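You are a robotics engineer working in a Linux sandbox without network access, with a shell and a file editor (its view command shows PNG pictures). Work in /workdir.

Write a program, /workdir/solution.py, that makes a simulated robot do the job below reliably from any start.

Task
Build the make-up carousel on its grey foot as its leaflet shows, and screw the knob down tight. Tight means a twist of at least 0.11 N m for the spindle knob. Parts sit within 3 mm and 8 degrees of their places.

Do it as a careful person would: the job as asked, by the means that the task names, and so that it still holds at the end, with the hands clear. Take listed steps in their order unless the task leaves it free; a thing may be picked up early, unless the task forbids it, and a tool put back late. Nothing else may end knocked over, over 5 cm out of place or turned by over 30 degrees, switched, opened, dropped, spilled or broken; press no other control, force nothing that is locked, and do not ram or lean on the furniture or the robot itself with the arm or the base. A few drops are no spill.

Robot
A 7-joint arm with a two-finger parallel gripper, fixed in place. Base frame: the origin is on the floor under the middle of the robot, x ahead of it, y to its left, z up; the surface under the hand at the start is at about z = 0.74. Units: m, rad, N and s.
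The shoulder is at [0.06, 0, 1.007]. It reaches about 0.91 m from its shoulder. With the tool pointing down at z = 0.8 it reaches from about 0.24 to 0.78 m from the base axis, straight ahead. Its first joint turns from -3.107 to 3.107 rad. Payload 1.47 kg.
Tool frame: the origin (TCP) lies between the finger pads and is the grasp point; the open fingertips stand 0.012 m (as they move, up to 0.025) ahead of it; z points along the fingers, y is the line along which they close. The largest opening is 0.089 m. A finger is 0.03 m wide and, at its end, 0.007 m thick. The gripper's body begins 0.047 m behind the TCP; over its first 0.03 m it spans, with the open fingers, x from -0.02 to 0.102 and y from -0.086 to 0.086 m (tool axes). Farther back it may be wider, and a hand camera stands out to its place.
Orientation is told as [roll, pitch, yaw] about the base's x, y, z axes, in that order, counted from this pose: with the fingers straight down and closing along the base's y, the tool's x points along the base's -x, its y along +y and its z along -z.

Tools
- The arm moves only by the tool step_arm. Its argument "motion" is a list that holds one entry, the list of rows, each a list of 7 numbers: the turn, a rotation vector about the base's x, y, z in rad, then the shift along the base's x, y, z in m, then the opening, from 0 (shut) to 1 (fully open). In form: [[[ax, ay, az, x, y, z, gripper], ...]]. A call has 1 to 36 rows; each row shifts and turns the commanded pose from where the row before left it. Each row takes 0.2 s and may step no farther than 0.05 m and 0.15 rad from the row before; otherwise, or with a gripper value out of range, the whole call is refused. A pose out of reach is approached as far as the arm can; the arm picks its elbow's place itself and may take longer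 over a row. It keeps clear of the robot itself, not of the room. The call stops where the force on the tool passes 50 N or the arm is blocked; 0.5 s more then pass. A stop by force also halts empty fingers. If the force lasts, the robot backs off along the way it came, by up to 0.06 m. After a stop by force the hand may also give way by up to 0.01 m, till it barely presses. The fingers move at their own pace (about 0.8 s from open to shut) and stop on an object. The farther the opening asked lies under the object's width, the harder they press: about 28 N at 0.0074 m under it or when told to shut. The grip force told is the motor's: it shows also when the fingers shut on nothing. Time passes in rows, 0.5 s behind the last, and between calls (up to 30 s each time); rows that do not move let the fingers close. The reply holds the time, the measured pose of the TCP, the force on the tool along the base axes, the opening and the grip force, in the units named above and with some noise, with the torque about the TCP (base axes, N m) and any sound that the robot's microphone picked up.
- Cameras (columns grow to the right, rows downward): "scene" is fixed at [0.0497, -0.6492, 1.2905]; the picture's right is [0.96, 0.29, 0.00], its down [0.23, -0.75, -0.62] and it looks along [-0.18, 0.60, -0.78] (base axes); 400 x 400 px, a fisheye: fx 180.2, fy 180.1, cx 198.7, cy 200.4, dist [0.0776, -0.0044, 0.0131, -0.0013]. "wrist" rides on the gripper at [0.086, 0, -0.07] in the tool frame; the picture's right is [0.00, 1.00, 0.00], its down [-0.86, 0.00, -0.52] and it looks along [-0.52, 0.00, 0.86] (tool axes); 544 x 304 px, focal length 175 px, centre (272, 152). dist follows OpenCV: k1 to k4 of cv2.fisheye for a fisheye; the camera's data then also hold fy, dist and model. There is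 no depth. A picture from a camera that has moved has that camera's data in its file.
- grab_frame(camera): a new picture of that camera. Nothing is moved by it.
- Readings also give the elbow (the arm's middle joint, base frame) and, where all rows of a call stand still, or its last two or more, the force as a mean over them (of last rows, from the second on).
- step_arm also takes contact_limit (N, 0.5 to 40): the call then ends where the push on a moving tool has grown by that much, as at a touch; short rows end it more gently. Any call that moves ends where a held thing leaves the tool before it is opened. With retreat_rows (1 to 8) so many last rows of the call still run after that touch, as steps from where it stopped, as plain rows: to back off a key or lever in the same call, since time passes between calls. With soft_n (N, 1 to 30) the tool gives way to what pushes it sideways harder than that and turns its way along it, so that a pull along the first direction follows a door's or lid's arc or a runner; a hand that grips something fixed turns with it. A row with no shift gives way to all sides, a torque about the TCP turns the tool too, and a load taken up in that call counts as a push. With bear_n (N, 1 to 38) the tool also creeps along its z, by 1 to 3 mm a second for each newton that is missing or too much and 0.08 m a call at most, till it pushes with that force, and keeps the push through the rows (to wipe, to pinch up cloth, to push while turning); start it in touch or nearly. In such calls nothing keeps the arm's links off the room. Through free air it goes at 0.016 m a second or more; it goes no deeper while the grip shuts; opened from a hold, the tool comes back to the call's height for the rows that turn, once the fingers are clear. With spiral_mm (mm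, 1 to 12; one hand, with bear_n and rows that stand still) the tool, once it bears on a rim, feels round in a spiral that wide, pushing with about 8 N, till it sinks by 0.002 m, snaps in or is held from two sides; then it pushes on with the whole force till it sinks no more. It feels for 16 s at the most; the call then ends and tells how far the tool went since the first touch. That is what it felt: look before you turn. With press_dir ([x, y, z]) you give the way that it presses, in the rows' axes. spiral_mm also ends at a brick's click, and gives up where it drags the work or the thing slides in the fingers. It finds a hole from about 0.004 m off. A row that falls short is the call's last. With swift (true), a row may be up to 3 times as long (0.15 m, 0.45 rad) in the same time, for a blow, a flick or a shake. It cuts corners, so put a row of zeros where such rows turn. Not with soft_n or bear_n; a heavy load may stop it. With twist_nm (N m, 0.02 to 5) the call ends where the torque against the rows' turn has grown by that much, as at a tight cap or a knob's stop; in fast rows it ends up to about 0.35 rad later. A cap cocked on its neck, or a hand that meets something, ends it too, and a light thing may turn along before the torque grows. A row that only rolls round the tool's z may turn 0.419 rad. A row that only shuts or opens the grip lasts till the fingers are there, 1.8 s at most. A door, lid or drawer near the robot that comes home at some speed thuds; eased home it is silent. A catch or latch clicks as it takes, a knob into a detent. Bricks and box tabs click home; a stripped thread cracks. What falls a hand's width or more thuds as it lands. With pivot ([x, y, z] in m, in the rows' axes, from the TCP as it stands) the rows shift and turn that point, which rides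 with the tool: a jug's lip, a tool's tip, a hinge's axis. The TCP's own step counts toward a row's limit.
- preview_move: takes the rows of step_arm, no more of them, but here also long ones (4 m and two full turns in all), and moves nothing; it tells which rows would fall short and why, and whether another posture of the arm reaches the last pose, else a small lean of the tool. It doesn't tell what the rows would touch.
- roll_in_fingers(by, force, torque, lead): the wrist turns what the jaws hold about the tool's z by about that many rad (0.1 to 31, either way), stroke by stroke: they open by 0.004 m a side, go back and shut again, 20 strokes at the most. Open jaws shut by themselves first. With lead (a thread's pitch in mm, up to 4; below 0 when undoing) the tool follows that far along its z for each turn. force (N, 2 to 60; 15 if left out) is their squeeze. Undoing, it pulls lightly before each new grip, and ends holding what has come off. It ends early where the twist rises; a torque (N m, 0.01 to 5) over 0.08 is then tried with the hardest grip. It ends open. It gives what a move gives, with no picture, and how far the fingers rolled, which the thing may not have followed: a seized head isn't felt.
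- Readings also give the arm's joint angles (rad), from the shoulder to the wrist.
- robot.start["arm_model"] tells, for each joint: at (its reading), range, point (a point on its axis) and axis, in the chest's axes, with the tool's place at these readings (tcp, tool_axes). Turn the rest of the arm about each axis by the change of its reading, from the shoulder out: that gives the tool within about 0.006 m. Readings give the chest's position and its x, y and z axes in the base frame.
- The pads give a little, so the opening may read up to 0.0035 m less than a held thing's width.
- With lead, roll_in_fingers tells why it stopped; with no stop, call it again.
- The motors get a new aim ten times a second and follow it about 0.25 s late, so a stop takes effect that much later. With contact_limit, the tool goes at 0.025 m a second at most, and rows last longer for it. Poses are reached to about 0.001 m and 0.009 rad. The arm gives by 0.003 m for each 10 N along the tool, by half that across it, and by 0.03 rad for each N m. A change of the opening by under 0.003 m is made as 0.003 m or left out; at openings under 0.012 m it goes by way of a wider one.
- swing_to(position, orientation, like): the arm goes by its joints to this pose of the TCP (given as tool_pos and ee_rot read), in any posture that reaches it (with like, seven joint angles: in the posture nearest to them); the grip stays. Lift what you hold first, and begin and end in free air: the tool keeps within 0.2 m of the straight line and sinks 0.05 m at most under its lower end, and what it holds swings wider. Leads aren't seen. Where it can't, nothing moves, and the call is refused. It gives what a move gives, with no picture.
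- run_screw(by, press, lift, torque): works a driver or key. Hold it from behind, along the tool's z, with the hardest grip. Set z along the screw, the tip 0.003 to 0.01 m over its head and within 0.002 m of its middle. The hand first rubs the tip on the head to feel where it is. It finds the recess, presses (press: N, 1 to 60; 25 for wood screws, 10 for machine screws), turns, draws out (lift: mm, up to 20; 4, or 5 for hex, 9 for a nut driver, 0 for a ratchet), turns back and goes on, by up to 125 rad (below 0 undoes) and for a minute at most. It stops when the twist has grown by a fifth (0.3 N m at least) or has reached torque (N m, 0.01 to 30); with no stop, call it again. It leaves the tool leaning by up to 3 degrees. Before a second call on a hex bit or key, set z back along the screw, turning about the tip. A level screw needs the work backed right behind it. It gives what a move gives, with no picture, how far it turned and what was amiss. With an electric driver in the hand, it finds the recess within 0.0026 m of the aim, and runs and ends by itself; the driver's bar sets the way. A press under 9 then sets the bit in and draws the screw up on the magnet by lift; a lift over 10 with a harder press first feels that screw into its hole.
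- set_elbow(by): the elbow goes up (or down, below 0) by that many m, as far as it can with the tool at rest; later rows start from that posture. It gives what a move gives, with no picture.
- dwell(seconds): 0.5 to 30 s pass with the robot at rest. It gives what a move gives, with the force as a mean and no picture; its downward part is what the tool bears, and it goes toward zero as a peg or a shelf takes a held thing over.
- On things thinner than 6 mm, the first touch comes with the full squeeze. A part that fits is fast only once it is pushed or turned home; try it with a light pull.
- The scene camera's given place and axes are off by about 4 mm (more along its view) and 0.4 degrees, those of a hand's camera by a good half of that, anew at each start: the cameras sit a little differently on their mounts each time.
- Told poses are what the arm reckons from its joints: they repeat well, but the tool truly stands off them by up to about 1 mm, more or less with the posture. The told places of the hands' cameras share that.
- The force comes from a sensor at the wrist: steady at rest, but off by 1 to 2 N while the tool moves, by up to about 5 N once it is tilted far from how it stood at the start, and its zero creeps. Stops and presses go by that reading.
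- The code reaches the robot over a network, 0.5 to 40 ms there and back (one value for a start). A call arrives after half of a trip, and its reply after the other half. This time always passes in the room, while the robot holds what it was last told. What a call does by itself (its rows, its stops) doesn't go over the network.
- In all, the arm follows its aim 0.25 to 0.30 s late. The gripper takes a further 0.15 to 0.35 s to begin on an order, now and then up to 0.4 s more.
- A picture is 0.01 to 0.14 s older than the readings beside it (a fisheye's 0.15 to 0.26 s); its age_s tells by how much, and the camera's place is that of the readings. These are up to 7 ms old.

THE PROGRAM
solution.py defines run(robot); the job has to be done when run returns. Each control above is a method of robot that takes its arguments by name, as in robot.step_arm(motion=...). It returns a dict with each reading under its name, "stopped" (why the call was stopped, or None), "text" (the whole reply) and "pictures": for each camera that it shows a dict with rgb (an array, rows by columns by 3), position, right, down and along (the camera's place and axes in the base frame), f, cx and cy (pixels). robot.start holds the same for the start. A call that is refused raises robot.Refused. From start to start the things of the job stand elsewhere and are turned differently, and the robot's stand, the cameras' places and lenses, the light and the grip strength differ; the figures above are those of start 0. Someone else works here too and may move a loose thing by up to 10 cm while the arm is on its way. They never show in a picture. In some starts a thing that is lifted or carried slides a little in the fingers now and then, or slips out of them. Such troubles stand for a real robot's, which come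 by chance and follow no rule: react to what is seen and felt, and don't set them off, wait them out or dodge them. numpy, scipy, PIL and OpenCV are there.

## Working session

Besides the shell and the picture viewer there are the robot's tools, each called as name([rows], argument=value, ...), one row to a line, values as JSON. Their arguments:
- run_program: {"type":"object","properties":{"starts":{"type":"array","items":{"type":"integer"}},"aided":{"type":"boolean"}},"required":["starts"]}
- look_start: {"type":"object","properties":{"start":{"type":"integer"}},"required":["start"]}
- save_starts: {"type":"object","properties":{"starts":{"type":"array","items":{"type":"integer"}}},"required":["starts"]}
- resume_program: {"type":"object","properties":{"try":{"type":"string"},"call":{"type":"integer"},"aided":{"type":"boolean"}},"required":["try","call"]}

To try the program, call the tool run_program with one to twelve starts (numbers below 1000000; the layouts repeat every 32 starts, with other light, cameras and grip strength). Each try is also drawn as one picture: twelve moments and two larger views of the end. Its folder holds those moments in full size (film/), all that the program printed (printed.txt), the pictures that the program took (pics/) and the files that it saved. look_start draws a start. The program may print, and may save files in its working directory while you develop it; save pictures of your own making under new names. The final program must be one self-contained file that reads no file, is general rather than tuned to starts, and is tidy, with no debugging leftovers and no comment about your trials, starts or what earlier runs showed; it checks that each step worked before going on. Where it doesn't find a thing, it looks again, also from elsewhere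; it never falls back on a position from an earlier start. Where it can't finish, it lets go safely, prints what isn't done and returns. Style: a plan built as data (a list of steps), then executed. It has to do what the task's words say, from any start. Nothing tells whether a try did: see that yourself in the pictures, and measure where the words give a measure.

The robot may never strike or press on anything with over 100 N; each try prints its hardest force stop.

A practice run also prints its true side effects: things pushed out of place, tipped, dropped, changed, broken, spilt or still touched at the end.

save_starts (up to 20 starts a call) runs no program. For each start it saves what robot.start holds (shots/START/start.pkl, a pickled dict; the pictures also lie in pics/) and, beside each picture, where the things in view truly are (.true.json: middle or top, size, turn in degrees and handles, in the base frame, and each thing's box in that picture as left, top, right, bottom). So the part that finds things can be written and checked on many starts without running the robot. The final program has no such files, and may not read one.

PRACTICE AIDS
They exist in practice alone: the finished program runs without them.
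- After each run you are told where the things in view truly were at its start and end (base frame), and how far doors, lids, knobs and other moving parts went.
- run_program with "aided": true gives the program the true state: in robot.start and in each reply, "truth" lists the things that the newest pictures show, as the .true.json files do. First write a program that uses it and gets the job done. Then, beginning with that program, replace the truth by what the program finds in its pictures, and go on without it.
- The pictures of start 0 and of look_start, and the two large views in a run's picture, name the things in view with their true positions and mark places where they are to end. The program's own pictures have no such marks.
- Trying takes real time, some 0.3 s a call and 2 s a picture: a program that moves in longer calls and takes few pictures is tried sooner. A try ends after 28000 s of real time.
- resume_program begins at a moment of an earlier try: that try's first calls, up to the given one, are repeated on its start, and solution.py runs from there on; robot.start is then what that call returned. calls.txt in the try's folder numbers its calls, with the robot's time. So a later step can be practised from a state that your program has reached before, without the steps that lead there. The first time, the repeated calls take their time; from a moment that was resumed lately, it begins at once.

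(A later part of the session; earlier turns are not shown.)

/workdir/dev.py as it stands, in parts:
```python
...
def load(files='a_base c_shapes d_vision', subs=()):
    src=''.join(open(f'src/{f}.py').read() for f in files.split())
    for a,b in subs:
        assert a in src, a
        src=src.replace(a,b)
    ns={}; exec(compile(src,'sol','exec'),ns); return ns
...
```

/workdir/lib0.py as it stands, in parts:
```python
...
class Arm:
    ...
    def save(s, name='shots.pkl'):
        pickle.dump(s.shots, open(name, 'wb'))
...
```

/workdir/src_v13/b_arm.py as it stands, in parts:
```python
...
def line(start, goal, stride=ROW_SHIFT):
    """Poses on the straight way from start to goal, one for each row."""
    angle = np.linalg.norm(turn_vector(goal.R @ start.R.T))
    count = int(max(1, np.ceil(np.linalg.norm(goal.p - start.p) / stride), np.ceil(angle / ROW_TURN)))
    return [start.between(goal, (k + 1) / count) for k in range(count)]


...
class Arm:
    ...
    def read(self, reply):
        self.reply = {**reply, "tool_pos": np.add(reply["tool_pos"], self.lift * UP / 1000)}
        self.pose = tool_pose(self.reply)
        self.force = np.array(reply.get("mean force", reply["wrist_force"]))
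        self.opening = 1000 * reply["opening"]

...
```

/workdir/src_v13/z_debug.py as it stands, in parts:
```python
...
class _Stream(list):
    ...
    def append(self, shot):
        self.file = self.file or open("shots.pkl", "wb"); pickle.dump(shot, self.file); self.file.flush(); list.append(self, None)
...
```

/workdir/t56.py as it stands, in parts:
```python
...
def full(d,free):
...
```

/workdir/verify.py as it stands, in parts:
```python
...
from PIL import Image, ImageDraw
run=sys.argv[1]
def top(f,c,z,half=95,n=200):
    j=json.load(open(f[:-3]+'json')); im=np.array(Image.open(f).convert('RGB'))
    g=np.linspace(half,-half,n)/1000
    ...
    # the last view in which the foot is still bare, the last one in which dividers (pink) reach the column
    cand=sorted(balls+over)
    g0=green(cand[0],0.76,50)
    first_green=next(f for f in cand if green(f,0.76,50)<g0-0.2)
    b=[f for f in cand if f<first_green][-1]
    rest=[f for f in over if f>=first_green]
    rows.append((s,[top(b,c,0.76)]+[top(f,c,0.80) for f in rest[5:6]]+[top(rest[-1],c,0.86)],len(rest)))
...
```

run_program(starts=[2028,2029,2030,2031,2032,2033,2034,2035,2036,2037,2038,2039])

```text
start 2028: the program ran to its end; ended at 1222 s after 652 calls; force stops 0; side effects: none; picture: runs/077_start2028/film.png
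truly, at the start (base frame, m): carousel foot middle [0.126, 0.463, 0.812], turned 0.0 degrees; turntable dish middle [-0.084, 0.388, 0.752], turned 1.0 degrees; grooved column middle [0.493, 0.56, 0.785], turned 27.0 degrees; dish divider middle [0.275, 0.577, 0.775], turned -78.0 degrees; dish divider middle [0.314, 0.585, 0.775], turned -78.0 degrees; dish divider middle [0.353, 0.593, 0.775], turned -78.0 degrees; dish divider middle [0.392, 0.602, 0.775], turned -78.0 degrees; cup deck middle [-0.063, 0.607, 0.748], turned -14.0 degrees; brush cup middle [0.234, 0.4, 0.762], turned 85.0 degrees; brush cup middle [0.504, 0.308, 0.762], turned 158.0 degrees; brush cup middle [0.295, 0.376, 0.762], turned -30.0 degrees; brush cup middle [0.176, 0.592, 0.762], turned 57.0 degrees; bearing ball middle [0.366, 0.447, 0.748], turned -95.0 degrees; bearing ball middle [0.326, 0.458, 0.748], turned -112.0 degrees; bearing ball middle [0.123, 0.359, 0.748], turned 109.0 degrees; spindle collar middle [0.428, 0.441, 0.745], turned 164.0 degrees
truly, at the end (base frame, m): turntable dish middle [0.127, 0.463, 0.78], turned 17.0 degrees; dish divider middle [0.105, 0.503, 0.802], turned 119.0 degrees; dish divider middle [0.166, 0.484, 0.802], turned 28.0 degrees; cup deck middle [0.127, 0.463, 0.865], turned -61.0 degrees; brush cup middle [0.139, 0.506, 0.864], turned -170.0 degrees; brush cup middle [0.085, 0.475, 0.864], turned -68.0 degrees; brush cup middle [0.114, 0.421, 0.864], turned 46.0 degrees; brush cup middle [0.169, 0.451, 0.864], turned 26.0 degrees; spindle collar middle [0.126, 0.463, 0.868], turned -153.0 degrees; spindle knob middle [0.127, 0.463, 0.888], turned -100.0 degrees; divider block middle [0.333, 0.589, 0.748], turned 12.0 degrees; ball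 block middle [0.32, 0.31, 0.746], turned 0.0 degrees; carousel leaflet middle [0.258, 0.783, 0.873], turned 2.0 degrees
the knob is tight at 0.17 N m

start 2029: the program ran to its end; ended at 1272 s after 675 calls; force stops 0; side effects: none; picture: runs/077_start2029/film.png
truly, at the start (base frame, m): carousel foot middle [0.274, 0.546, 0.812], turned 131.0 degrees; turntable dish middle [0.058, 0.591, 0.752], turned 133.0 degrees; grooved column middle [0.158, 0.479, 0.785], turned 96.0 degrees; dish divider middle [0.459, 0.478, 0.775], turned -136.0 degrees; dish divider middle [0.487, 0.449, 0.775], turned -136.0 degrees; dish divider middle [0.514, 0.42, 0.775], turned -136.0 degrees; dish divider middle [0.542, 0.392, 0.775], turned -136.0 degrees; cup deck middle [0.21, 0.726, 0.748], turned -52.0 degrees; brush cup middle [0.442, 0.247, 0.762], turned 16.0 degrees; brush cup middle [0.511, 0.132, 0.762], turned -134.0 degrees; brush cup middle [0.339, 0.325, 0.762], turned 68.0 degrees; brush cup middle [0.587, 0.312, 0.762], turned 122.0 degrees; bearing ball middle [0.572, 0.244, 0.748], turned -26.0 degrees; bearing ball middle [0.393, 0.286, 0.748], turned -86.0 degrees; bearing ball middle [0.642, 0.344, 0.748], turned 32.0 degrees; spindle collar middle [0.625, 0.463, 0.745], turned 157.0 degrees
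truly, at the end (base frame, m): turntable dish middle [0.274, 0.546, 0.78], turned 114.0 degrees; dish divider middle [0.25, 0.585, 0.802], turned 122.0 degrees; dish divider middle [0.312, 0.57, 0.802], turned 32.0 degrees; dish divider middle [0.236, 0.521, 0.802], turned -146.0 degrees; cup deck middle [0.274, 0.546, 0.865], turned -148.0 degrees; brush cup middle [0.231, 0.556, 0.864], turned -31.0 degrees; brush cup middle [0.264, 0.503, 0.864], turned -68.0 degrees; brush cup middle [0.317, 0.537, 0.864], turned 29.0 degrees; brush cup middle [0.284, 0.589, 0.864], turned 76.0 degrees; spindle collar middle [0.274, 0.546, 0.868], turned 175.0 degrees; spindle knob middle [0.274, 0.546, 0.888], turned 144.0 degrees; carousel leaflet middle [0.487, 0.755, 0.873], turned -52.0 degrees; divider block middle [0.501, 0.435, 0.748], turned -46.0 degrees; ball block middle [0.304, 0.276, 0.746], turned -45.0 degrees
the knob is tight at 0.20 N m

start 2030: the program ran to its end; ended at 1351 s after 739 calls; force stops 0; side effects: none; picture: runs/077_start2030/film.png
truly, at the start (base frame, m): carousel foot middle [0.379, -0.156, 0.812], turned 87.0 degrees; turntable dish middle [0.307, 0.046, 0.752], turned -89.0 degrees; grooved column middle [0.386, -0.291, 0.785], turned -23.0 degrees; dish divider middle [0.482, -0.309, 0.775], turned -169.0 degrees; dish divider middle [0.49, -0.348, 0.775], turned -169.0 degrees; dish divider middle [0.498, -0.387, 0.775], turned -169.0 degrees; dish divider middle [0.505, -0.426, 0.775], turned -169.0 degrees; cup deck middle [0.533, 0.046, 0.748], turned -92.0 degrees; brush cup middle [0.323, -0.472, 0.762], turned -165.0 degrees; brush cup middle [0.343, -0.385, 0.762], turned -52.0 degrees; brush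 cup middle [0.617, -0.417, 0.762], turned 105.0 degrees; brush cup middle [0.28, -0.598, 0.762], turned -170.0 degrees; bearing ball middle [0.523, -0.079, 0.748], turned 138.0 degrees; bearing ball middle [0.485, -0.079, 0.748], turned 165.0 degrees; bearing ball middle [0.502, -0.169, 0.748], turned -146.0 degrees; bearing ball middle [0.416, -0.603, 0.748], turned 91.0 degrees
truly, at the end (base frame, m): carousel foot middle [0.399, -0.106, 0.812], turned 89.0 degrees; turntable dish middle [0.399, -0.106, 0.78], turned -104.0 degrees; grooved column middle [0.398, -0.106, 0.817], turned 27.0 degrees; dish divider middle [0.44, -0.087, 0.802], turned 24.0 degrees; dish divider middle [0.419, -0.147, 0.802], turned -63.0 degrees; dish divider middle [0.359, -0.127, 0.802], turned -151.0 degrees; cup deck middle [0.399, -0.106, 0.865], turned -153.0 degrees; brush cup middle [0.412, -0.064, 0.864], turned -37.0 degrees; brush cup middle [0.357, -0.093, 0.864], turned 4.0 degrees; brush cup middle [0.441, -0.12, 0.864], turned 121.0 degrees; brush cup middle [0.385, -0.148, 0.864], turned 175.0 degrees; spindle collar middle [0.398, -0.106, 0.868], turned 151.0 degrees; spindle knob middle [0.399, -0.106, 0.888], turned -176.0 degrees; carousel leaflet middle [0.745, -0.13, 0.873], turned -95.0 degrees; divider block middle [0.494, -0.367, 0.748], turned -79.0 degrees; ball block middle [0.26, -0.37, 0.746], turned -90.0 degrees
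find the parts: the foot is not where it was
the knob is tight at 0.18 N m

start 2031: the program ran to its end; ended at 1352 s after 740 calls; force stops 0; side effects: none; picture: runs/077_start2031/film.png
truly, at the start (base frame, m): carousel foot middle [0.409, -0.118, 0.812], turned -95.0 degrees; turntable dish middle [0.318, 0.127, 0.752], turned 18.0 degrees; grooved column middle [0.416, -0.295, 0.785], turned 142.0 degrees; dish divider middle [0.557, -0.229, 0.775], turned 178.0 degrees; dish divider middle [0.556, -0.269, 0.775], turned 178.0 degrees; dish divider middle [0.555, -0.309, 0.775], turned 178.0 degrees; dish divider middle [0.554, -0.349, 0.775], turned 178.0 degrees; cup deck middle [0.531, 0.088, 0.748], turned -82.0 degrees; brush cup middle [0.349, -0.237, 0.762], turned -168.0 degrees; brush cup middle [0.366, -0.398, 0.762], turned 133.0 degrees; brush cup middle [0.254, -0.51, 0.762], turned 32.0 degrees; brush cup middle [0.433, -0.378, 0.762], turned -118.0 degrees; bearing ball middle [0.521, -0.141, 0.748], turned 16.0 degrees; bearing ball middle [0.426, -0.511, 0.748], turned 98.0 degrees; bearing ball middle [0.362, -0.33, 0.748], turned -151.0 degrees; bearing ball middle [0.461, -0.441, 0.748], turned 125.0 degrees
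truly, at the end (base frame, m): carousel foot middle [0.432, -0.051, 0.812], turned -96.0 degrees; turntable dish middle [0.432, -0.051, 0.78], turned -21.0 degrees; grooved column middle [0.432, -0.051, 0.817], turned -135.0 degrees; dish divider middle [0.464, -0.019, 0.802], turned 45.0 degrees; dish divider middle [0.465, -0.082, 0.802], turned -44.0 degrees; dish divider middle [0.401, -0.018, 0.802], turned 134.0 degrees; dish divider middle [0.4, -0.083, 0.802], turned -135.0 degrees; cup deck middle [0.433, -0.05, 0.865], turned -135.0 degrees; brush cup middle [0.433, -0.006, 0.864], turned 148.0 degrees; brush cup middle [0.477, -0.051, 0.864], turned -168.0 degrees; brush cup middle [0.389, -0.05, 0.864], turned 108.0 degrees; brush cup middle [0.432, -0.094, 0.864], turned -159.0 degrees; spindle collar middle [0.432, -0.05, 0.868], turned -163.0 degrees; spindle knob middle [0.432, -0.051, 0.888], turned -46.0 degrees; divider block middle [0.556, -0.289, 0.748], turned -92.0 degrees; carousel leaflet middle [0.747, -0.212, 0.873], turned -93.0 degrees
find the parts: the foot is not where it was
the knob is tight at 0.18 N m

start 2032: the program ran to its end; ended at 1324 s after 716 calls; force stops 0; side effects: none; picture: runs/077_start2032/film.png
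truly, at the start (base frame, m): carousel foot middle [0.41, -0.177, 0.812], turned -90.0 degrees; turntable dish middle [0.335, 0.035, 0.752], turned -87.0 degrees; grooved column middle [0.353, -0.506, 0.785], turned -153.0 degrees; dish divider middle [0.538, -0.349, 0.775], turned -177.0 degrees; dish divider middle [0.54, -0.389, 0.775], turned -177.0 degrees; dish divider middle [0.542, -0.429, 0.775], turned -177.0 degrees; dish divider middle [0.545, -0.469, 0.775], turned -177.0 degrees; cup deck middle [0.524, 0.02, 0.748], turned -83.0 degrees; brush cup middle [0.524, -0.108, 0.762], turned 109.0 degrees; brush cup middle [0.438, -0.586, 0.762], turned 88.0 degrees; brush cup middle [0.394, -0.35, 0.762], turned -80.0 degrees; brush cup middle [0.399, -0.424, 0.762], turned -55.0 degrees; bearing ball middle [0.368, -0.605, 0.748], turned -101.0 degrees; bearing ball middle [0.298, -0.593, 0.748], turned 79.0 degrees; bearing ball middle [0.31, -0.369, 0.748], turned -72.0 degrees; bearing ball middle [0.254, -0.204, 0.748], turned 108.0 degrees
truly, at the end (base frame, m): turntable dish middle [0.41, -0.177, 0.78], turned -132.0 degrees; dish divider middle [0.455, -0.167, 0.802], turned 12.0 degrees; dish divider middle [0.421, -0.222, 0.802], turned -76.0 degrees; dish divider middle [0.365, -0.188, 0.802], turned -166.0 degrees; cup deck middle [0.41, -0.178, 0.865], turned -77.0 degrees; brush cup middle [0.447, -0.201, 0.864], turned 10.0 degrees; brush cup middle [0.386, -0.215, 0.864], turned 42.0 degrees; brush cup middle [0.433, -0.14, 0.864], turned 20.0 degrees; brush cup middle [0.372, -0.154, 0.864], turned -40.0 degrees; spindle collar middle [0.41, -0.177, 0.868], turned -131.0 degrees; spindle knob middle [0.41, -0.177, 0.888], turned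 95.0 degrees; ball block middle [0.26, -0.37, 0.746], turned -90.0 degrees; divider block middle [0.541, -0.409, 0.748], turned -87.0 degrees; carousel leaflet middle [0.754, -0.134, 0.873], turned -80.0 degrees
the knob is tight at 0.19 N m

start 2033: the program ran to its end; ended at 1332 s after 714 calls; force stops 0; side effects: none; picture: runs/077_start2033/film.png
truly, at the start (base frame, m): carousel foot middle [0.118, 0.47, 0.812], turned -14.0 degrees; turntable dish middle [-0.083, 0.371, 0.752], turned -10.0 degrees; grooved column middle [0.251, 0.447, 0.785], turned 3.0 degrees; dish divider middle [0.281, 0.589, 0.775], turned -89.0 degrees; dish divider middle [0.321, 0.59, 0.775], turned -89.0 degrees; dish divider middle [0.361, 0.59, 0.775], turned -89.0 degrees; dish divider middle [0.401, 0.591, 0.775], turned -89.0 degrees; cup deck middle [-0.077, 0.572, 0.748], turned -5.0 degrees; brush cup middle [0.48, 0.548, 0.762], turned 169.0 degrees; brush cup middle [0.182, 0.604, 0.762], turned -38.0 degrees; brush cup middle [0.392, 0.378, 0.762], turned 65.0 degrees; brush cup middle [0.431, 0.466, 0.762], turned -103.0 degrees; spindle collar middle [0.495, 0.443, 0.745], turned 119.0 degrees; spindle knob middle [0.118, 0.595, 0.753], turned -73.0 degrees; ball block middle [0.32, 0.31, 0.746], turned 0.0 degrees
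truly, at the end (base frame, m): turntable dish middle [0.118, 0.471, 0.78], turned -57.0 degrees; dish divider middle [0.092, 0.509, 0.802], turned 124.0 degrees; dish divider middle [0.156, 0.497, 0.802], turned 35.0 degrees; cup deck middle [0.118, 0.471, 0.865], turned -56.0 degrees; brush cup middle [0.126, 0.514, 0.864], turned -173.0 degrees; brush cup middle [0.161, 0.463, 0.864], turned 13.0 degrees; brush cup middle [0.074, 0.479, 0.864], turned -170.0 degrees; brush cup middle [0.109, 0.428, 0.864], turned -66.0 degrees; spindle collar middle [0.118, 0.471, 0.868], turned 177.0 degrees; spindle knob middle [0.118, 0.471, 0.888], turned 161.0 degrees; carousel leaflet middle [0.177, 0.778, 0.873], turned -5.0 degrees; divider block middle [0.341, 0.59, 0.748], turned 1.0 degrees; ball block middle [0.32, 0.31, 0.746], turned 0.0 degrees
the knob is tight at 0.21 N m

start 2034: the program ran to its end; ended at 1201 s after 657 calls; force stops 0; side effects: none; picture: runs/077_start2034/film.png
truly, at the start (base frame, m): carousel foot middle [0.257, 0.461, 0.812], turned -4.0 degrees; turntable dish middle [0.025, 0.383, 0.752], turned -6.0 degrees; grooved column middle [0.397, 0.44, 0.785], turned 86.0 degrees; dish divider middle [0.393, 0.574, 0.775], turned -93.0 degrees; dish divider middle [0.433, 0.573, 0.775], turned -93.0 degrees; dish divider middle [0.472, 0.571, 0.775], turned -93.0 degrees; dish divider middle [0.512, 0.569, 0.775], turned -93.0 degrees; cup deck middle [0.028, 0.572, 0.748], turned 1.0 degrees; brush cup middle [0.532, 0.428, 0.762], turned 118.0 degrees; brush cup middle [0.223, 0.284, 0.762], turned 62.0 degrees; brush cup middle [0.647, 0.336, 0.762], turned 60.0 degrees; brush cup middle [0.47, 0.436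, 0.762], turned 97.0 degrees; bearing ball middle [0.174, 0.343, 0.748], turned 50.0 degrees; bearing ball middle [0.291, 0.28, 0.748], turned -101.0 degrees; spindle collar middle [0.237, 0.344, 0.745], turned -18.0 degrees; spindle knob middle [0.302, 0.62, 0.753], turned 90.0 degrees
truly, at the end (base frame, m): turntable dish middle [0.257, 0.462, 0.78], turned 33.0 degrees; dish divider middle [0.235, 0.502, 0.802], turned 119.0 degrees; dish divider middle [0.297, 0.483, 0.802], turned 29.0 degrees; cup deck middle [0.256, 0.461, 0.865], turned -62.0 degrees; brush cup middle [0.243, 0.419, 0.864], turned -178.0 degrees; brush cup middle [0.214, 0.474, 0.864], turned 1.0 degrees; brush cup middle [0.269, 0.503, 0.864], turned 104.0 degrees; brush cup middle [0.298, 0.448, 0.864], turned 50.0 degrees; spindle collar middle [0.257, 0.462, 0.868], turned 125.0 degrees; spindle knob middle [0.257, 0.461, 0.888], turned -146.0 degrees; divider block middle [0.452, 0.572, 0.748], turned -3.0 degrees; ball block middle [0.42, 0.31, 0.746], turned 0.0 degrees; carousel leaflet middle [0.298, 0.782, 0.873], turned -5.0 degrees
the knob is tight at 0.20 N m

start 2035: the program ran to its end; ended at 1207 s after 657 calls; force stops 0; side effects: none; picture: runs/077_start2035/film.png
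truly, at the start (base frame, m): carousel foot middle [0.4, -0.194, 0.812], turned 3.0 degrees; turntable dish middle [0.328, 0.02, 0.752], turned -90.0 degrees; grooved column middle [0.562, -0.214, 0.785], turned 165.0 degrees; dish divider middle [0.522, -0.327, 0.775], turned -176.0 degrees; dish divider middle [0.524, -0.367, 0.775], turned -176.0 degrees; dish divider middle [0.527, -0.407, 0.775], turned -176.0 degrees; dish divider middle [0.53, -0.447, 0.775], turned -176.0 degrees; cup deck middle [0.524, 0.019, 0.748], turned -59.0 degrees; brush cup middle [0.456, -0.551, 0.762], turned -180.0 degrees; brush cup middle [0.273, -0.206, 0.762], turned 5.0 degrees; brush cup middle [0.413, -0.37, 0.762], turned 109.0 degrees; brush cup middle [0.347, -0.471, 0.762], turned 30.0 degrees; bearing ball middle [0.499, -0.255, 0.748], turned -90.0 degrees; bearing ball middle [0.439, -0.457, 0.748], turned 153.0 degrees; bearing ball middle [0.353, -0.408, 0.748], turned 166.0 degrees; spindle collar middle [0.363, -0.304, 0.745], turned -40.0 degrees
truly, at the end (base frame, m): turntable dish middle [0.4, -0.195, 0.78], turned -120.0 degrees; grooved column middle [0.4, -0.195, 0.817], turned -78.0 degrees; dish divider middle [0.445, -0.186, 0.802], turned 11.0 degrees; dish divider middle [0.409, -0.24, 0.802], turned -78.0 degrees; dish divider middle [0.356, -0.204, 0.802], turned -169.0 degrees; cup deck middle [0.4, -0.196, 0.865], turned -78.0 degrees; brush cup middle [0.376, -0.233, 0.864], turned 166.0 degrees; brush cup middle [0.437, -0.22, 0.864], turned 138.0 degrees; brush cup middle [0.423, -0.159, 0.864], turned -153.0 degrees; brush cup middle [0.363, -0.171, 0.864], turned 53.0 degrees; spindle collar middle [0.4, -0.194, 0.868], turned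 1.0 degrees; spindle knob middle [0.4, -0.195, 0.888], turned 68.0 degrees; ball block middle [0.26, -0.37, 0.746], turned -90.0 degrees; divider block middle [0.526, -0.387, 0.748], turned -86.0 degrees; carousel leaflet middle [0.744, -0.163, 0.873], turned -90.0 degrees
the knob is tight at 0.17 N m

start 2036: the program ran to its end; ended at 1186 s after 643 calls; force stops 0; side effects: none; picture: runs/077_start2036/film.png
truly, at the start (base frame, m): carousel foot middle [0.358, 0.458, 0.812], turned -45.0 degrees; turntable dish middle [0.143, 0.523, 0.752], turned 43.0 degrees; grooved column middle [0.447, 0.383, 0.785], turned -29.0 degrees; dish divider middle [0.528, 0.361, 0.775], turned -133.0 degrees; dish divider middle [0.557, 0.334, 0.775], turned -133.0 degrees; dish divider middle [0.586, 0.307, 0.775], turned -133.0 degrees; dish divider middle [0.615, 0.279, 0.775], turned -133.0 degrees; cup deck middle [0.252, 0.683, 0.748], turned -45.0 degrees; brush cup middle [0.324, 0.592, 0.762], turned -114.0 degrees; brush cup middle [0.434, 0.23, 0.762], turned 8.0 degrees; brush cup middle [0.489, 0.161, 0.762], turned -45.0 degrees; brush cup middle [0.629, 0.155, 0.762], turned -116.0 degrees; bearing ball middle [0.336, 0.326, 0.748], turned 40.0 degrees; spindle collar middle [0.647, 0.218, 0.745], turned 36.0 degrees; spindle knob middle [0.407, 0.332, 0.753], turned -157.0 degrees; ball block middle [0.375, 0.205, 0.746], turned -45.0 degrees
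truly, at the end (base frame, m): turntable dish middle [0.358, 0.459, 0.78], turned 11.0 degrees; dish divider middle [0.349, 0.504, 0.802], turned 101.0 degrees; dish divider middle [0.403, 0.468, 0.802], turned 12.0 degrees; dish divider middle [0.314, 0.449, 0.802], turned -169.0 degrees; cup deck middle [0.359, 0.458, 0.865], turned -78.0 degrees; brush cup middle [0.383, 0.495, 0.864], turned -123.0 degrees; brush cup middle [0.322, 0.483, 0.864], turned 124.0 degrees; brush cup middle [0.335, 0.421, 0.864], turned -3.0 degrees; brush cup middle [0.395, 0.434, 0.864], turned -168.0 degrees; spindle collar middle [0.358, 0.458, 0.868], turned 153.0 degrees; spindle knob middle [0.358, 0.458, 0.888], turned -9.0 degrees; carousel leaflet middle [0.603, 0.659, 0.873], turned -54.0 degrees; divider block middle [0.572, 0.32, 0.748], turned -43.0 degrees; ball block middle [0.375, 0.205, 0.746], turned -45.0 degrees
the knob is tight at 0.18 N m

start 2037: the program ran to its end; ended at 1222 s after 654 calls; force stops 0; side effects: none; picture: runs/077_start2037/film.png
truly, at the start (base frame, m): carousel foot middle [0.39, -0.131, 0.812], turned -89.0 degrees; turntable dish middle [0.321, 0.084, 0.752], turned -87.0 degrees; grooved column middle [0.259, -0.089, 0.785], turned 70.0 degrees; dish divider middle [0.523, -0.259, 0.775], turned -176.0 degrees; dish divider middle [0.527, -0.299, 0.775], turned -176.0 degrees; dish divider middle [0.53, -0.339, 0.775], turned -176.0 degrees; dish divider middle [0.533, -0.379, 0.775], turned -176.0 degrees; cup deck middle [0.521, 0.068, 0.748], turned -30.0 degrees; brush cup middle [0.266, -0.534, 0.762], turned -130.0 degrees; brush cup middle [0.329, -0.407, 0.762], turned -48.0 degrees; brush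 cup middle [0.559, -0.502, 0.762], turned -33.0 degrees; brush cup middle [0.427, -0.469, 0.762], turned 93.0 degrees; bearing ball middle [0.342, -0.319, 0.748], turned 12.0 degrees; bearing ball middle [0.426, -0.38, 0.748], turned -150.0 degrees; bearing ball middle [0.327, -0.249, 0.748], turned -10.0 degrees; bearing ball middle [0.383, -0.4, 0.748], turned 21.0 degrees
truly, at the end (base frame, m): turntable dish middle [0.39, -0.131, 0.78], turned -116.0 degrees; dish divider middle [0.432, -0.113, 0.802], turned 23.0 degrees; dish divider middle [0.409, -0.173, 0.802], turned -66.0 degrees; dish divider middle [0.349, -0.15, 0.802], turned -156.0 degrees; cup deck middle [0.391, -0.131, 0.865], turned -66.0 degrees; brush cup middle [0.35, -0.116, 0.864], turned -75.0 degrees; brush cup middle [0.406, -0.09, 0.864], turned 82.0 degrees; brush cup middle [0.432, -0.147, 0.864], turned -9.0 degrees; brush cup middle [0.375, -0.172, 0.864], turned 45.0 degrees; spindle collar middle [0.39, -0.131, 0.868], turned -40.0 degrees; spindle knob middle [0.39, -0.131, 0.888], turned 40.0 degrees; divider block middle [0.528, -0.319, 0.748], turned -85.0 degrees; ball block middle [0.26, -0.32, 0.746], turned -90.0 degrees; carousel leaflet middle [0.709, -0.275, 0.873], turned -93.0 degrees
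the knob is tight at 0.26 N m

start 2038: the program ran to its end; ended at 1694 s after 960 calls; force stops 0; side effects: none; picture: runs/077_start2038/film.png
truly, at the start (base frame, m): carousel foot middle [0.219, 0.489, 0.812], turned -1.0 degrees; turntable dish middle [0.018, 0.377, 0.752], turned -86.0 degrees; grooved column middle [0.286, 0.621, 0.785], turned 11.0 degrees; dish divider middle [0.381, 0.569, 0.775], turned -90.0 degrees; dish divider middle [0.421, 0.569, 0.775], turned -90.0 degrees; dish divider middle [0.461, 0.569, 0.775], turned -90.0 degrees; dish divider middle [0.501, 0.569, 0.775], turned -90.0 degrees; cup deck middle [0.042, 0.576, 0.748], turned -2.0 degrees; brush cup middle [0.576, 0.433, 0.762], turned 143.0 degrees; brush cup middle [0.625, 0.539, 0.762], turned 102.0 degrees; brush cup middle [0.421, 0.467, 0.762], turned 91.0 degrees; brush cup middle [0.492, 0.472, 0.762], turned -152.0 degrees; bearing ball middle [0.22, 0.365, 0.748], turned -66.0 degrees; bearing ball middle [0.275, 0.283, 0.748], turned 26.0 degrees; bearing ball middle [0.343, 0.475, 0.748], turned 62.0 degrees; spindle collar middle [0.21, 0.608, 0.745], turned 124.0 degrees
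truly, at the end (base frame, m): turntable dish middle [0.219, 0.489, 0.78], turned -149.0 degrees; dish divider middle [0.201, 0.531, 0.802], turned 113.0 degrees; dish divider middle [0.177, 0.471, 0.802], turned -156.0 degrees; cup deck middle [0.219, 0.489, 0.865], turned 23.0 degrees; brush cup middle [0.203, 0.449, 0.864], turned 168.0 degrees; brush cup middle [0.235, 0.53, 0.864], turned 140.0 degrees; brush cup middle [0.26, 0.473, 0.864], turned 40.0 degrees; brush cup middle [0.178, 0.506, 0.864], turned -37.0 degrees; spindle collar middle [0.219, 0.489, 0.868], turned -77.0 degrees; spindle knob middle [0.219, 0.489, 0.888], turned 54.0 degrees; carousel leaflet middle [0.193, 0.793, 0.873], turned -9.0 degrees; divider block middle [0.441, 0.569, 0.748], turned 0.0 degrees; ball block middle [0.436, 0.359, 0.746], turned 4.0 degrees
make room round the foot: stopped in row 5: the held thing left the tool; the commanded pose is now the measured one
ball 1 into its seat: the dish is not where it was
ball 6 into its seat: the ball is in the way of the fingers
ball 6 into its seat: stopped in row 6: the held thing left the tool; the commanded pose is now the measured one
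the knob is tight at 0.16 N m

start 2039: the program ran to its end; ended at 1567 s after 844 calls; force stops 0; side effects: none; picture: runs/077_start2039/film.png
truly, at the start (base frame, m): carousel foot middle [0.415, 0.465, 0.812], turned 88.0 degrees; turntable dish middle [0.388, 0.67, 0.752], turned -3.0 degrees; grooved column middle [0.388, 0.081, 0.785], turned 114.0 degrees; dish divider middle [0.56, 0.319, 0.775], turned -175.0 degrees; dish divider middle [0.563, 0.279, 0.775], turned -175.0 degrees; dish divider middle [0.567, 0.239, 0.775], turned -175.0 degrees; dish divider middle [0.57, 0.199, 0.775], turned -175.0 degrees; cup deck middle [0.572, 0.638, 0.748], turned -94.0 degrees; brush cup middle [0.395, 0.329, 0.762], turned -88.0 degrees; brush cup middle [0.471, 0.233, 0.762], turned -21.0 degrees; brush cup middle [0.363, 0.163, 0.762], turned -3.0 degrees; brush cup middle [0.525, 0.129, 0.762], turned 34.0 degrees; bearing ball middle [0.476, 0.363, 0.748], turned 145.0 degrees; bearing ball middle [0.465, 0.317, 0.748], turned -167.0 degrees; bearing ball middle [0.409, 0.229, 0.748], turned -18.0 degrees; bearing ball middle [0.54, 0.418, 0.748], turned 157.0 degrees
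truly, at the end (base frame, m): turntable dish middle [0.415, 0.465, 0.78], turned -77.0 degrees; dish divider middle [0.412, 0.511, 0.802], turned 94.0 degrees; dish divider middle [0.461, 0.468, 0.802], turned 4.0 degrees; cup deck middle [0.415, 0.465, 0.865], turned 5.0 degrees; brush cup middle [0.444, 0.499, 0.864], turned 20.0 degrees; brush cup middle [0.382, 0.493, 0.864], turned 96.0 degrees; brush cup middle [0.387, 0.431, 0.864], turned 14.0 degrees; brush cup middle [0.449, 0.436, 0.864], turned 1.0 degrees; spindle collar middle [0.415, 0.465, 0.868], turned 49.0 degrees; spindle knob middle [0.415, 0.465, 0.888], turned 83.0 degrees; ball block middle [0.31, 0.28, 0.746], turned -90.0 degrees; divider block middle [0.565, 0.259, 0.748], turned -85.0 degrees; carousel leaflet middle [0.786, 0.469, 0.873], turned -85.0 degrees
knob onto the spindle: stopped in row 5: the held thing left the tool; the commanded pose is now the measured one
knob onto the spindle: the knob is only half turned over
the knob is tight at 0.16 N m
```

```bash
cd /workdir && cmp solution.py runs/077_start2028/solution.py && echo "solution.py is the tested file"; rm -f v/a.png; python verify.py 077 2028:.127:.463 2029:.274:.546 2030:.399:-.106 2031:.432:-.051 2032:.41:-.177 2033:.118:.471 2034:.257:.461 2035:.4:-.195 2036:.358:.458 2037:.39:-.131 2038:.219:.489 2039:.415:.465; ls v/a.png; python - <<'EOF'
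import json,glob
for f in sorted(glob.glob('shots/6/pics/*.true.json')):
    t=json.load(open(f)); t=t if isinstance(t,list) else t.get('things',t)
    for x in t:
        if 'block' in str(x): print(f,str(x)[:200])
EOF
```

```text
solution.py is the tested file
v/a.png
```

View /workdir/v/a.png

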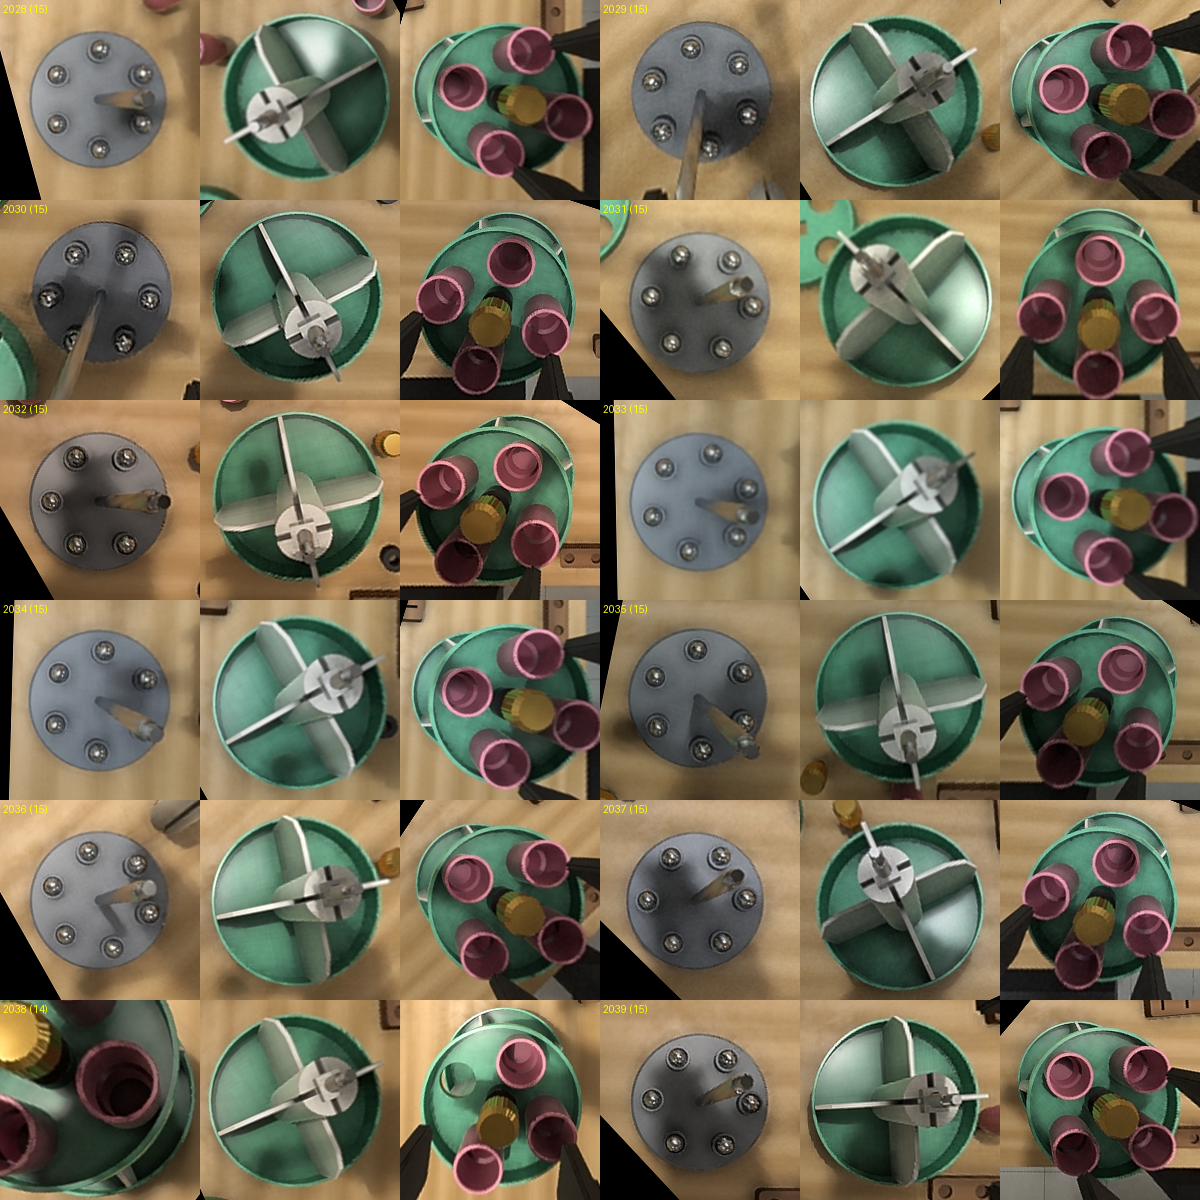

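```bash
cd /workdir && ls shots | awk '$1%32==22' | head -5; python - <<'EOF'
import json,glob
for s in (22,1014,1046):
  for f in sorted(glob.glob(f'shots/{s}/pics/*.true.json')):
    t=json.load(open(f))
    txt=json.dumps(t)
    i=txt.find('ball block')
    print(f, txt[i-10:i+130] if i>0 else None)
EOF
awk '$4=="swing_to"{printf "%s:%s ",$1,$2}' runs/077_start2038/calls.txt; ls runs/077_start2038/pics/*.png | wc -l
```

```text
1014
1046
1078
1110
1142
shots/22/pics/000_scene.true.json None
shots/22/pics/000_wrist.true.json None
shots/1014/pics/000_scene.true.json None
shots/1014/pics/000_wrist.true.json None
shots/1046/pics/000_scene.true.json None
shots/1046/pics/000_wrist.true.json None
3:3.9 6:7.8 9:11.9 12:15.9 15:20.0 18:24.1 21:27.4 24:30.5 27:33.9 30:36.2 33:38.8 36:42.0 93:160.1 96:163.5 99:166.9 102:170.3 105:174.5 108:178.6 111:182.5 114:186.0 117:188.4 120:191.1 123:194.0 156:269.7 168:292.8 171:296.4 174:299.1 177:302.0 180:304.9 183:308.4 186:311.7 189:314.6 192:317.9 195:321.4 198:323.9 347:558.4 381:613.5 384:616.4 387:619.1 390:622.7 393:627.0 396:630.5 399:634.6 402:638.3 405:641.6 408:645.1 411:648.4 439:698.8 452:719.7 456:726.1 459:728.9 462:732.4 465:736.6 468:740.9 471:745.1 474:749.0 477:752.5 480:755.0 483:758.4 486:762.0 492:780.3 503:799.4 599:956.5 844:1509.4 938:1669.5 950:1686.1 952:1689.1 192
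```

```bash
cd /workdir && ls runs/077_start2038/pics/*_wrist.png | tail -3; python - <<'EOF'
import glob,json,numpy as np
from PIL import Image, ImageDraw
d='runs/077_start2038'
L=[l.split() for l in open(d+'/calls.txt')]
G=[(int(l[0]),float(l[1])) for l in L if l[3]=='grab_frame']
fs=sorted(glob.glob(d+'/pics/*_wrist.png'))
print(len(G),len(fs),fs[1],fs[-1])
c=np.array([.219,.489])
for f in fs:
    j=json.load(open(f[:-3]+'json')); r,dn,a=[np.array(j[k]) for k in('right','down','along')]
    x=-0.857*dn-0.516*a; z=-0.516*dn+0.857*a
    p=np.array(j['position'])-0.086*x+0.07*z
    if p[2]<1.0 and (np.linalg.norm(p[:2]-c)<0.07) : print(f.split('/')[-1][:-10],np.round(p[2],3),round(np.linalg.norm(p[:2]-c),3),end=' | ')
EOF
```

```text
runs/077_start2038/pics/985_wrist.png
runs/077_start2038/pics/994_wrist.png
runs/077_start2038/pics/998_wrist.png
190 191 runs/077_start2038/pics/001_wrist.png runs/077_start2038/pics/998_wrist.png
051 0.93 0.002 | 057 0.93 0.001 | 063 0.93 0.002 | 1009 0.983 0.038 | 1012 0.933 0.038 | 1023 0.94 0.001 | 253 0.957 0.048 | 256 0.808 0.048 | 265 0.92 0.049 | 270 0.89 0.049 | 274 0.887 0.062 | 278 0.888 0.046 | 295 0.956 0.047 | 298 0.808 0.047 | 307 0.919 0.048 | 324 0.958 0.048 | 327 0.809 0.047 | 336 0.92 0.047 | 351 0.956 0.047 | 354 0.808 0.047 | 364 0.921 0.047 | 378 0.958 0.048 | 381 0.809 0.048 | 391 0.92 0.049 | 561 0.957 0.058 | 564 0.808 0.058 | 573 0.92 0.049 | 589 0.961 0.024 | 609 0.94 0.001 | 627 0.985 0.002 | 645 0.941 0.001 | 660 0.99 0.044 | 663 0.944 0.045 | 681 0.94 0.001 | 695 0.991 0.046 | 698 0.944 0.047 | 716 0.94 0.001 | 730 0.994 0.049 | 733 0.947 0.051 | 751 0.941 0.001 | 765 0.993 0.051 | 768 0.947 0.052 | 786 0.94 0.001 | 801 0.963 0.022 | 804 0.935 0.067 | 820 0.94 0.002 | 834 0.957 0.002 | 837 0.929 0.001 | 848 0.941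 0.001 | 863 0.965 0.001 | 866 0.937 0.002 | 876 0.94 0.002 | 914 0.94 0.001 | 929 0.979 0.043 | 932 0.928 0.043 | 941 0.94 0.001 | 955 0.98 0.044 | 958 0.929 0.045 | 967 0.94 0.001 | 982 0.98 0.044 | 985 0.929 0.045 | 994 0.94 0.001 | 
```

View /workdir/runs/077_start2038/film.png

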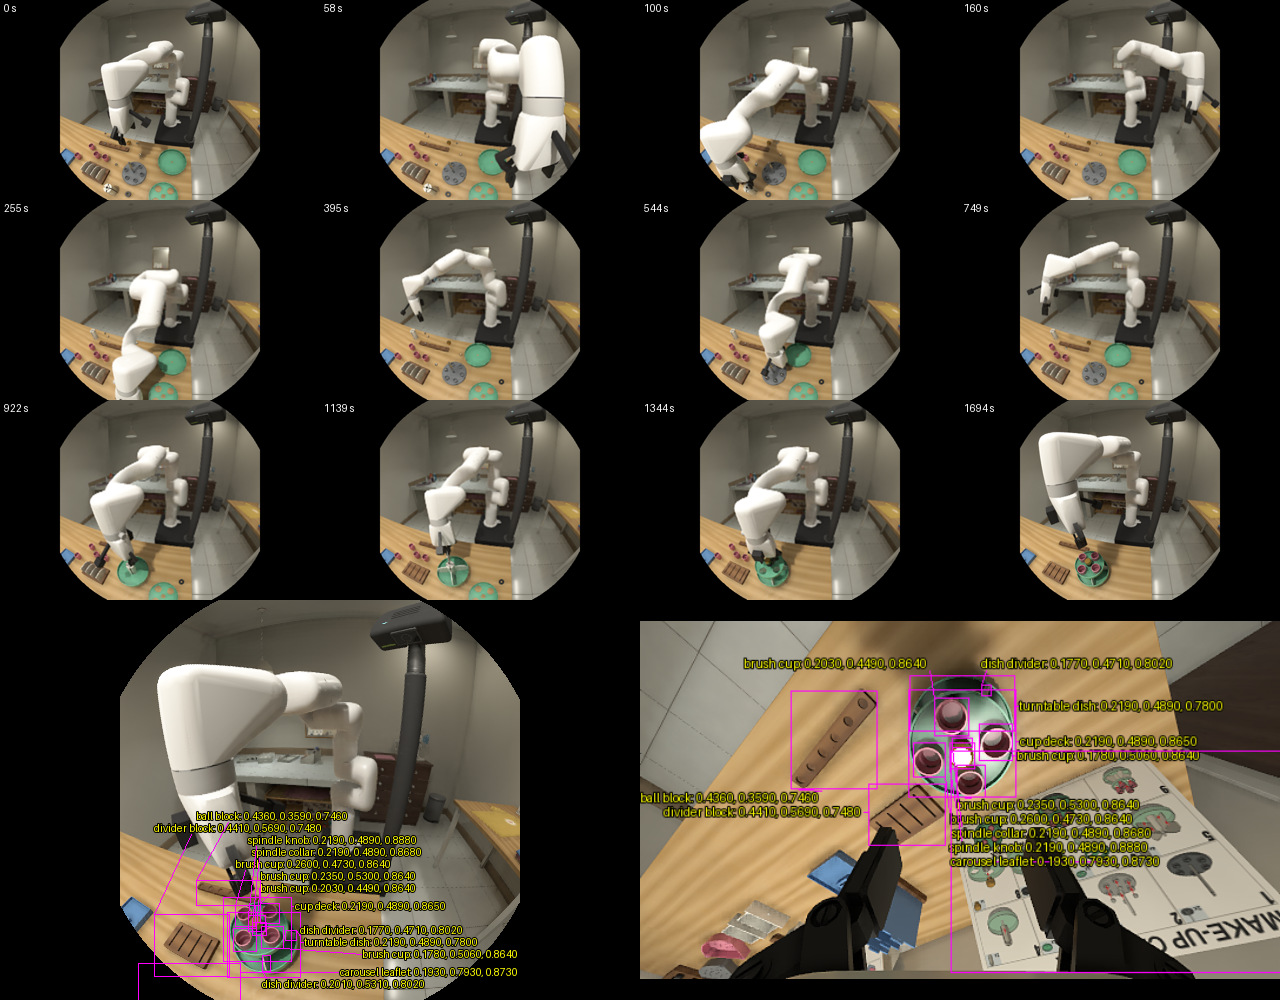

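```bash
cd /workdir && python - <<'EOF'
s=open('verify.py').read()
s=s.replace("run=sys.argv[1]\n","run=sys.argv[1]\nnum=lambda f:int(f.split('/')[-1].split('_')[0])\n")
s=s.replace("*_wrist.png'))","*_wrist.png'),key=num)").replace("cand=sorted(balls+over)","cand=sorted(balls+over,key=num)")
s=s.replace("if f<first_green","if num(f)<num(first_green)").replace("if f>=first_green","if num(f)>=num(first_green)")
open('verify.py','w').write(s)
EOF
python verify.py 077 2038:.219:.489 && python - <<'EOF'
import glob,json,numpy as np,cv2
from PIL import Image, ImageDraw
num=lambda f:int(f.split('/')[-1].split('_')[0])
fs=sorted(glob.glob('runs/077_start2038/pics/*_wrist.png'),key=num)
c=np.array([.42,.34]); tiles=[]
for f in fs:
    if num(f)>600: break
    j=json.load(open(f[:-3]+'json'))
    P=np.r_[c,.752]-j['position']; d=P@j['along']
    u=272+j['f']*(P@j['right'])/d; v=152+j['f']*(P@j['down'])/d
    if d>0.05 and 90<u<454 and 30<v<215 and np.linalg.norm(P)<0.42:
        gx=np.linspace(-.15,.15,200); gy=np.linspace(.09,-.09,120)
        Q=np.stack([c[0]+gx[None]+0*gy[:,None],c[1]+gy[:,None]+0*gx[None],np.full((120,200),.752)],-1)-j['position']
        D=Q@j['along']; U=272+j['f']*(Q@j['right'])/D; V=152+j['f']*(Q@j['down'])/D
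        t=Image.fromarray(cv2.remap(np.array(Image.open(f).convert('RGB')),U.astype('f4'),V.astype('f4'),cv2.INTER_CUBIC))
        dr=ImageDraw.Draw(t); dr.text((2,2),str(num(f)),fill='blue'); dr.line((0,80,200,80),fill='cyan'); tiles.append(t)
tiles=tiles[:42]
W=Image.new('RGB',(1200,200+120*((len(tiles)+5)//6))); W.paste(Image.open('v/a.png'),(0,0))
for k,t in enumerate(tiles): W.paste(t,(200*(k%6),200+120*(k//6)))
W.save('v/b.png'); print(len(tiles))
EOF
```

```text
35
```

View /workdir/v/b.png

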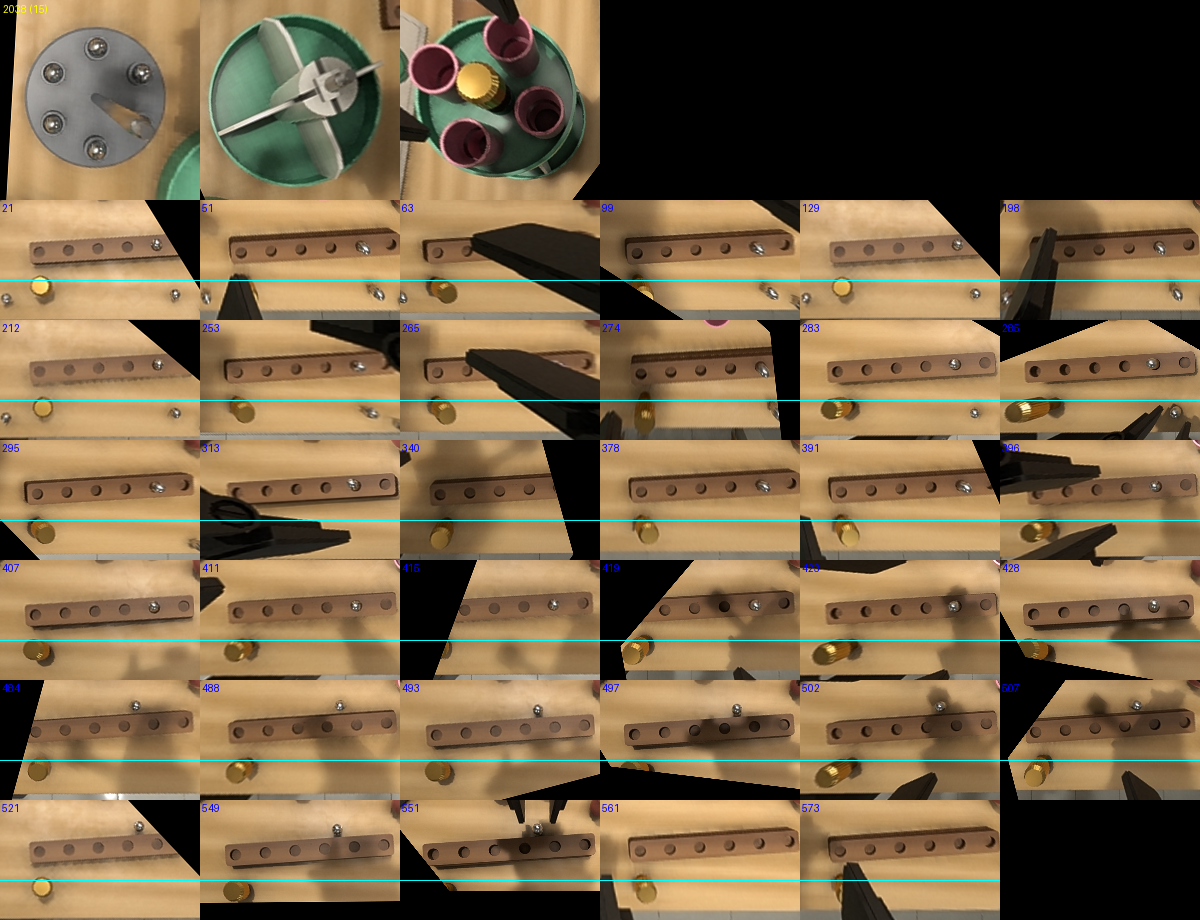

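```bash
cd /workdir && python - <<'EOF'
import json,numpy as np,cv2
from PIL import Image
c=np.array([.219,.489]); T=[]
for n in (573,589):
    f=f'runs/077_start2038/pics/{n}_wrist.png'; j=json.load(open(f[:-3]+'json'))
    g=np.linspace(.085,-.085,400)
    P=np.stack([c[0]+g[:,None]+0*g[None],c[1]+g[None]+0*g[:,None],np.full((400,400),.76)],-1)-j['position']
    d=P@j['along']
    T.append(cv2.remap(np.array(Image.open(f).convert('RGB')),(272+j['f']*(P@j['right'])/d).astype('f4'),(152+j['f']*(P@j['down'])/d).astype('f4'),cv2.INTER_CUBIC))
Image.fromarray(np.hstack(T)).save('v/a.png')
EOF
for d in $(ls -d runs/0[4-7]*_start* | awk -F'start' '$2%32==22'); do [ -f $d/log.txt ] && { echo $d; grep -E "touched|TROUBLE" $d/log.txt | head -6 | cut -c1-150; }; done; grep -n "BALL" src/f1_grasp.py; grep -n -B1 -A14 "^class Grip" src/f1_grasp.py
```

```text
runs/041_start22
[169 #22 c94] TROUBLE the dish is not where it was || []
[368 #50 c223] TROUBLE forced drop || []
[586 #82 c361] touched 11.57 [-2.1  0.1 -1.6]
[586 #82 c361] TROUBLE the ball is in the way of the fingers || ["stopped in row 7: the force on the tool changed by as much as was asked; the command
[696 #101 c432] touched 3.67 [-0.6  0.1  1.1]
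[771 #110 c478] TROUBLE stopped in row 5: the held thing left the tool; the commanded pose is now the measured one || ['stopped in row 5: the held thi
runs/042_start246
[419 #54 c253] touched 11.01 [ 0.  -0.3  1. ]
[419 #54 c253] TROUBLE the ball is in the way of the fingers || ["stopped in row 8: the force on the tool changed by as much as was asked; the command
[525 #73 c321] touched 2.97 [0.2 0.  0.6]
runs/047_start342
[398 #51 c240] touched 10.61 [-0.8  0.2  0.5] stopped in row 8: the force on the tool changed by as much as was asked; the commanded pose now lies on 
[398 #51 c240] TROUBLE the ball is in the way of the fingers || ["stopped in row 8: the force on the tool changed by as much as was asked; the command
[497 #70 c309] touched 2.55 [-0.5 -0.8  1.3] stopped in row 9: the force on the tool changed by as much as was asked; the commanded pose now lies on t
[926 #117 c581] TROUBLE the collar is not where it was || []
[1475 #168 c816] TROUBLE there is no clear way || []
runs/059_start374
[402 #51 c242] touched 11.24 [-0.1 -0.1  0.3] stopped in row 8: the force on the tool changed by as much as was asked; the commanded pose now lies on 
[402 #51 c242] TROUBLE the ball is in the way of the fingers || ["stopped in row 8: the force on the tool changed by as much as was asked; the command
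[506 #70 c311] touched 3.40 [-0.1 -0.5  0.9] stopped in row 9: the force on the tool changed by as much as was asked; the commanded pose now lies on t
[1606 #168 c911] TROUBLE the cup does not go in || []
[1726 #177 c973] TROUBLE a pose was out of reach || ['out of reach, approached as far as the arm can: row 3 (row 3: the arm is stretched; short by 0.0
runs/074_start1142
[370 #46 c224] touched 9.20 [ 0.1  0.2 -0.2] stopped in row 9: the force on the tool changed by as much as was asked; the commanded pose now lies on t
[370 #46 c224] TROUBLE the ball is in the way of the fingers || ["stopped in row 9: the force on the tool changed by as much as was asked; the command
[476 #65 c294] touched 2.72 [-0.2 -0.4  0.3] stopped in row 9: the force on the tool changed by as much as was asked; the commanded pose now lies on t
15:    BALL: Grip(16, 14, 9, 8, 6), DISH: Grip(3, 15, 3, 16, 9, 83.5), COLUMN: Grip(39, 18, 9, 73, 15),
4-
5:class Grip(NamedTuple):
6-    width: float  # of what lies between the pads
7-    play: float  # how much wider the jaws stand on the way in
8-    squeeze: float  # how much narrower they are told to shut
9-    level: float  # the height of the gripped spot on the part
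10-    depth: float  # how far the fingertips reach below that spot
11-    rim: float = 0.0  # the radius of the wall, for parts that are taken by their wall
12-
13-
14-GRIPS = {
15-    BALL: Grip(16, 14, 9, 8, 6), DISH: Grip(3, 15, 3, 16, 9, 83.5), COLUMN: Grip(39, 18, 9, 73, 15),
16-    DIVIDER: Grip(4, 14, 4, 48, 12), DECK: Grip(3, 14, 3, 12, 5, 67.9), COLLAR: Grip(27.5, 16, 9, 6, 4.2),
17-    KNOB: Grip(29.6, 16, 9, 18, 8), CUP: Grip(38, 16, 9, 36, 11)}
18-LENGTHWISE, CROSSWISE = Grip(71.5, 13, 9, 28, 8), Grip(59.7, 14, 9, 30, 8)  # for a divider that lies flat
19-HEADINGS = np.arange(24) * np.pi / 12
```

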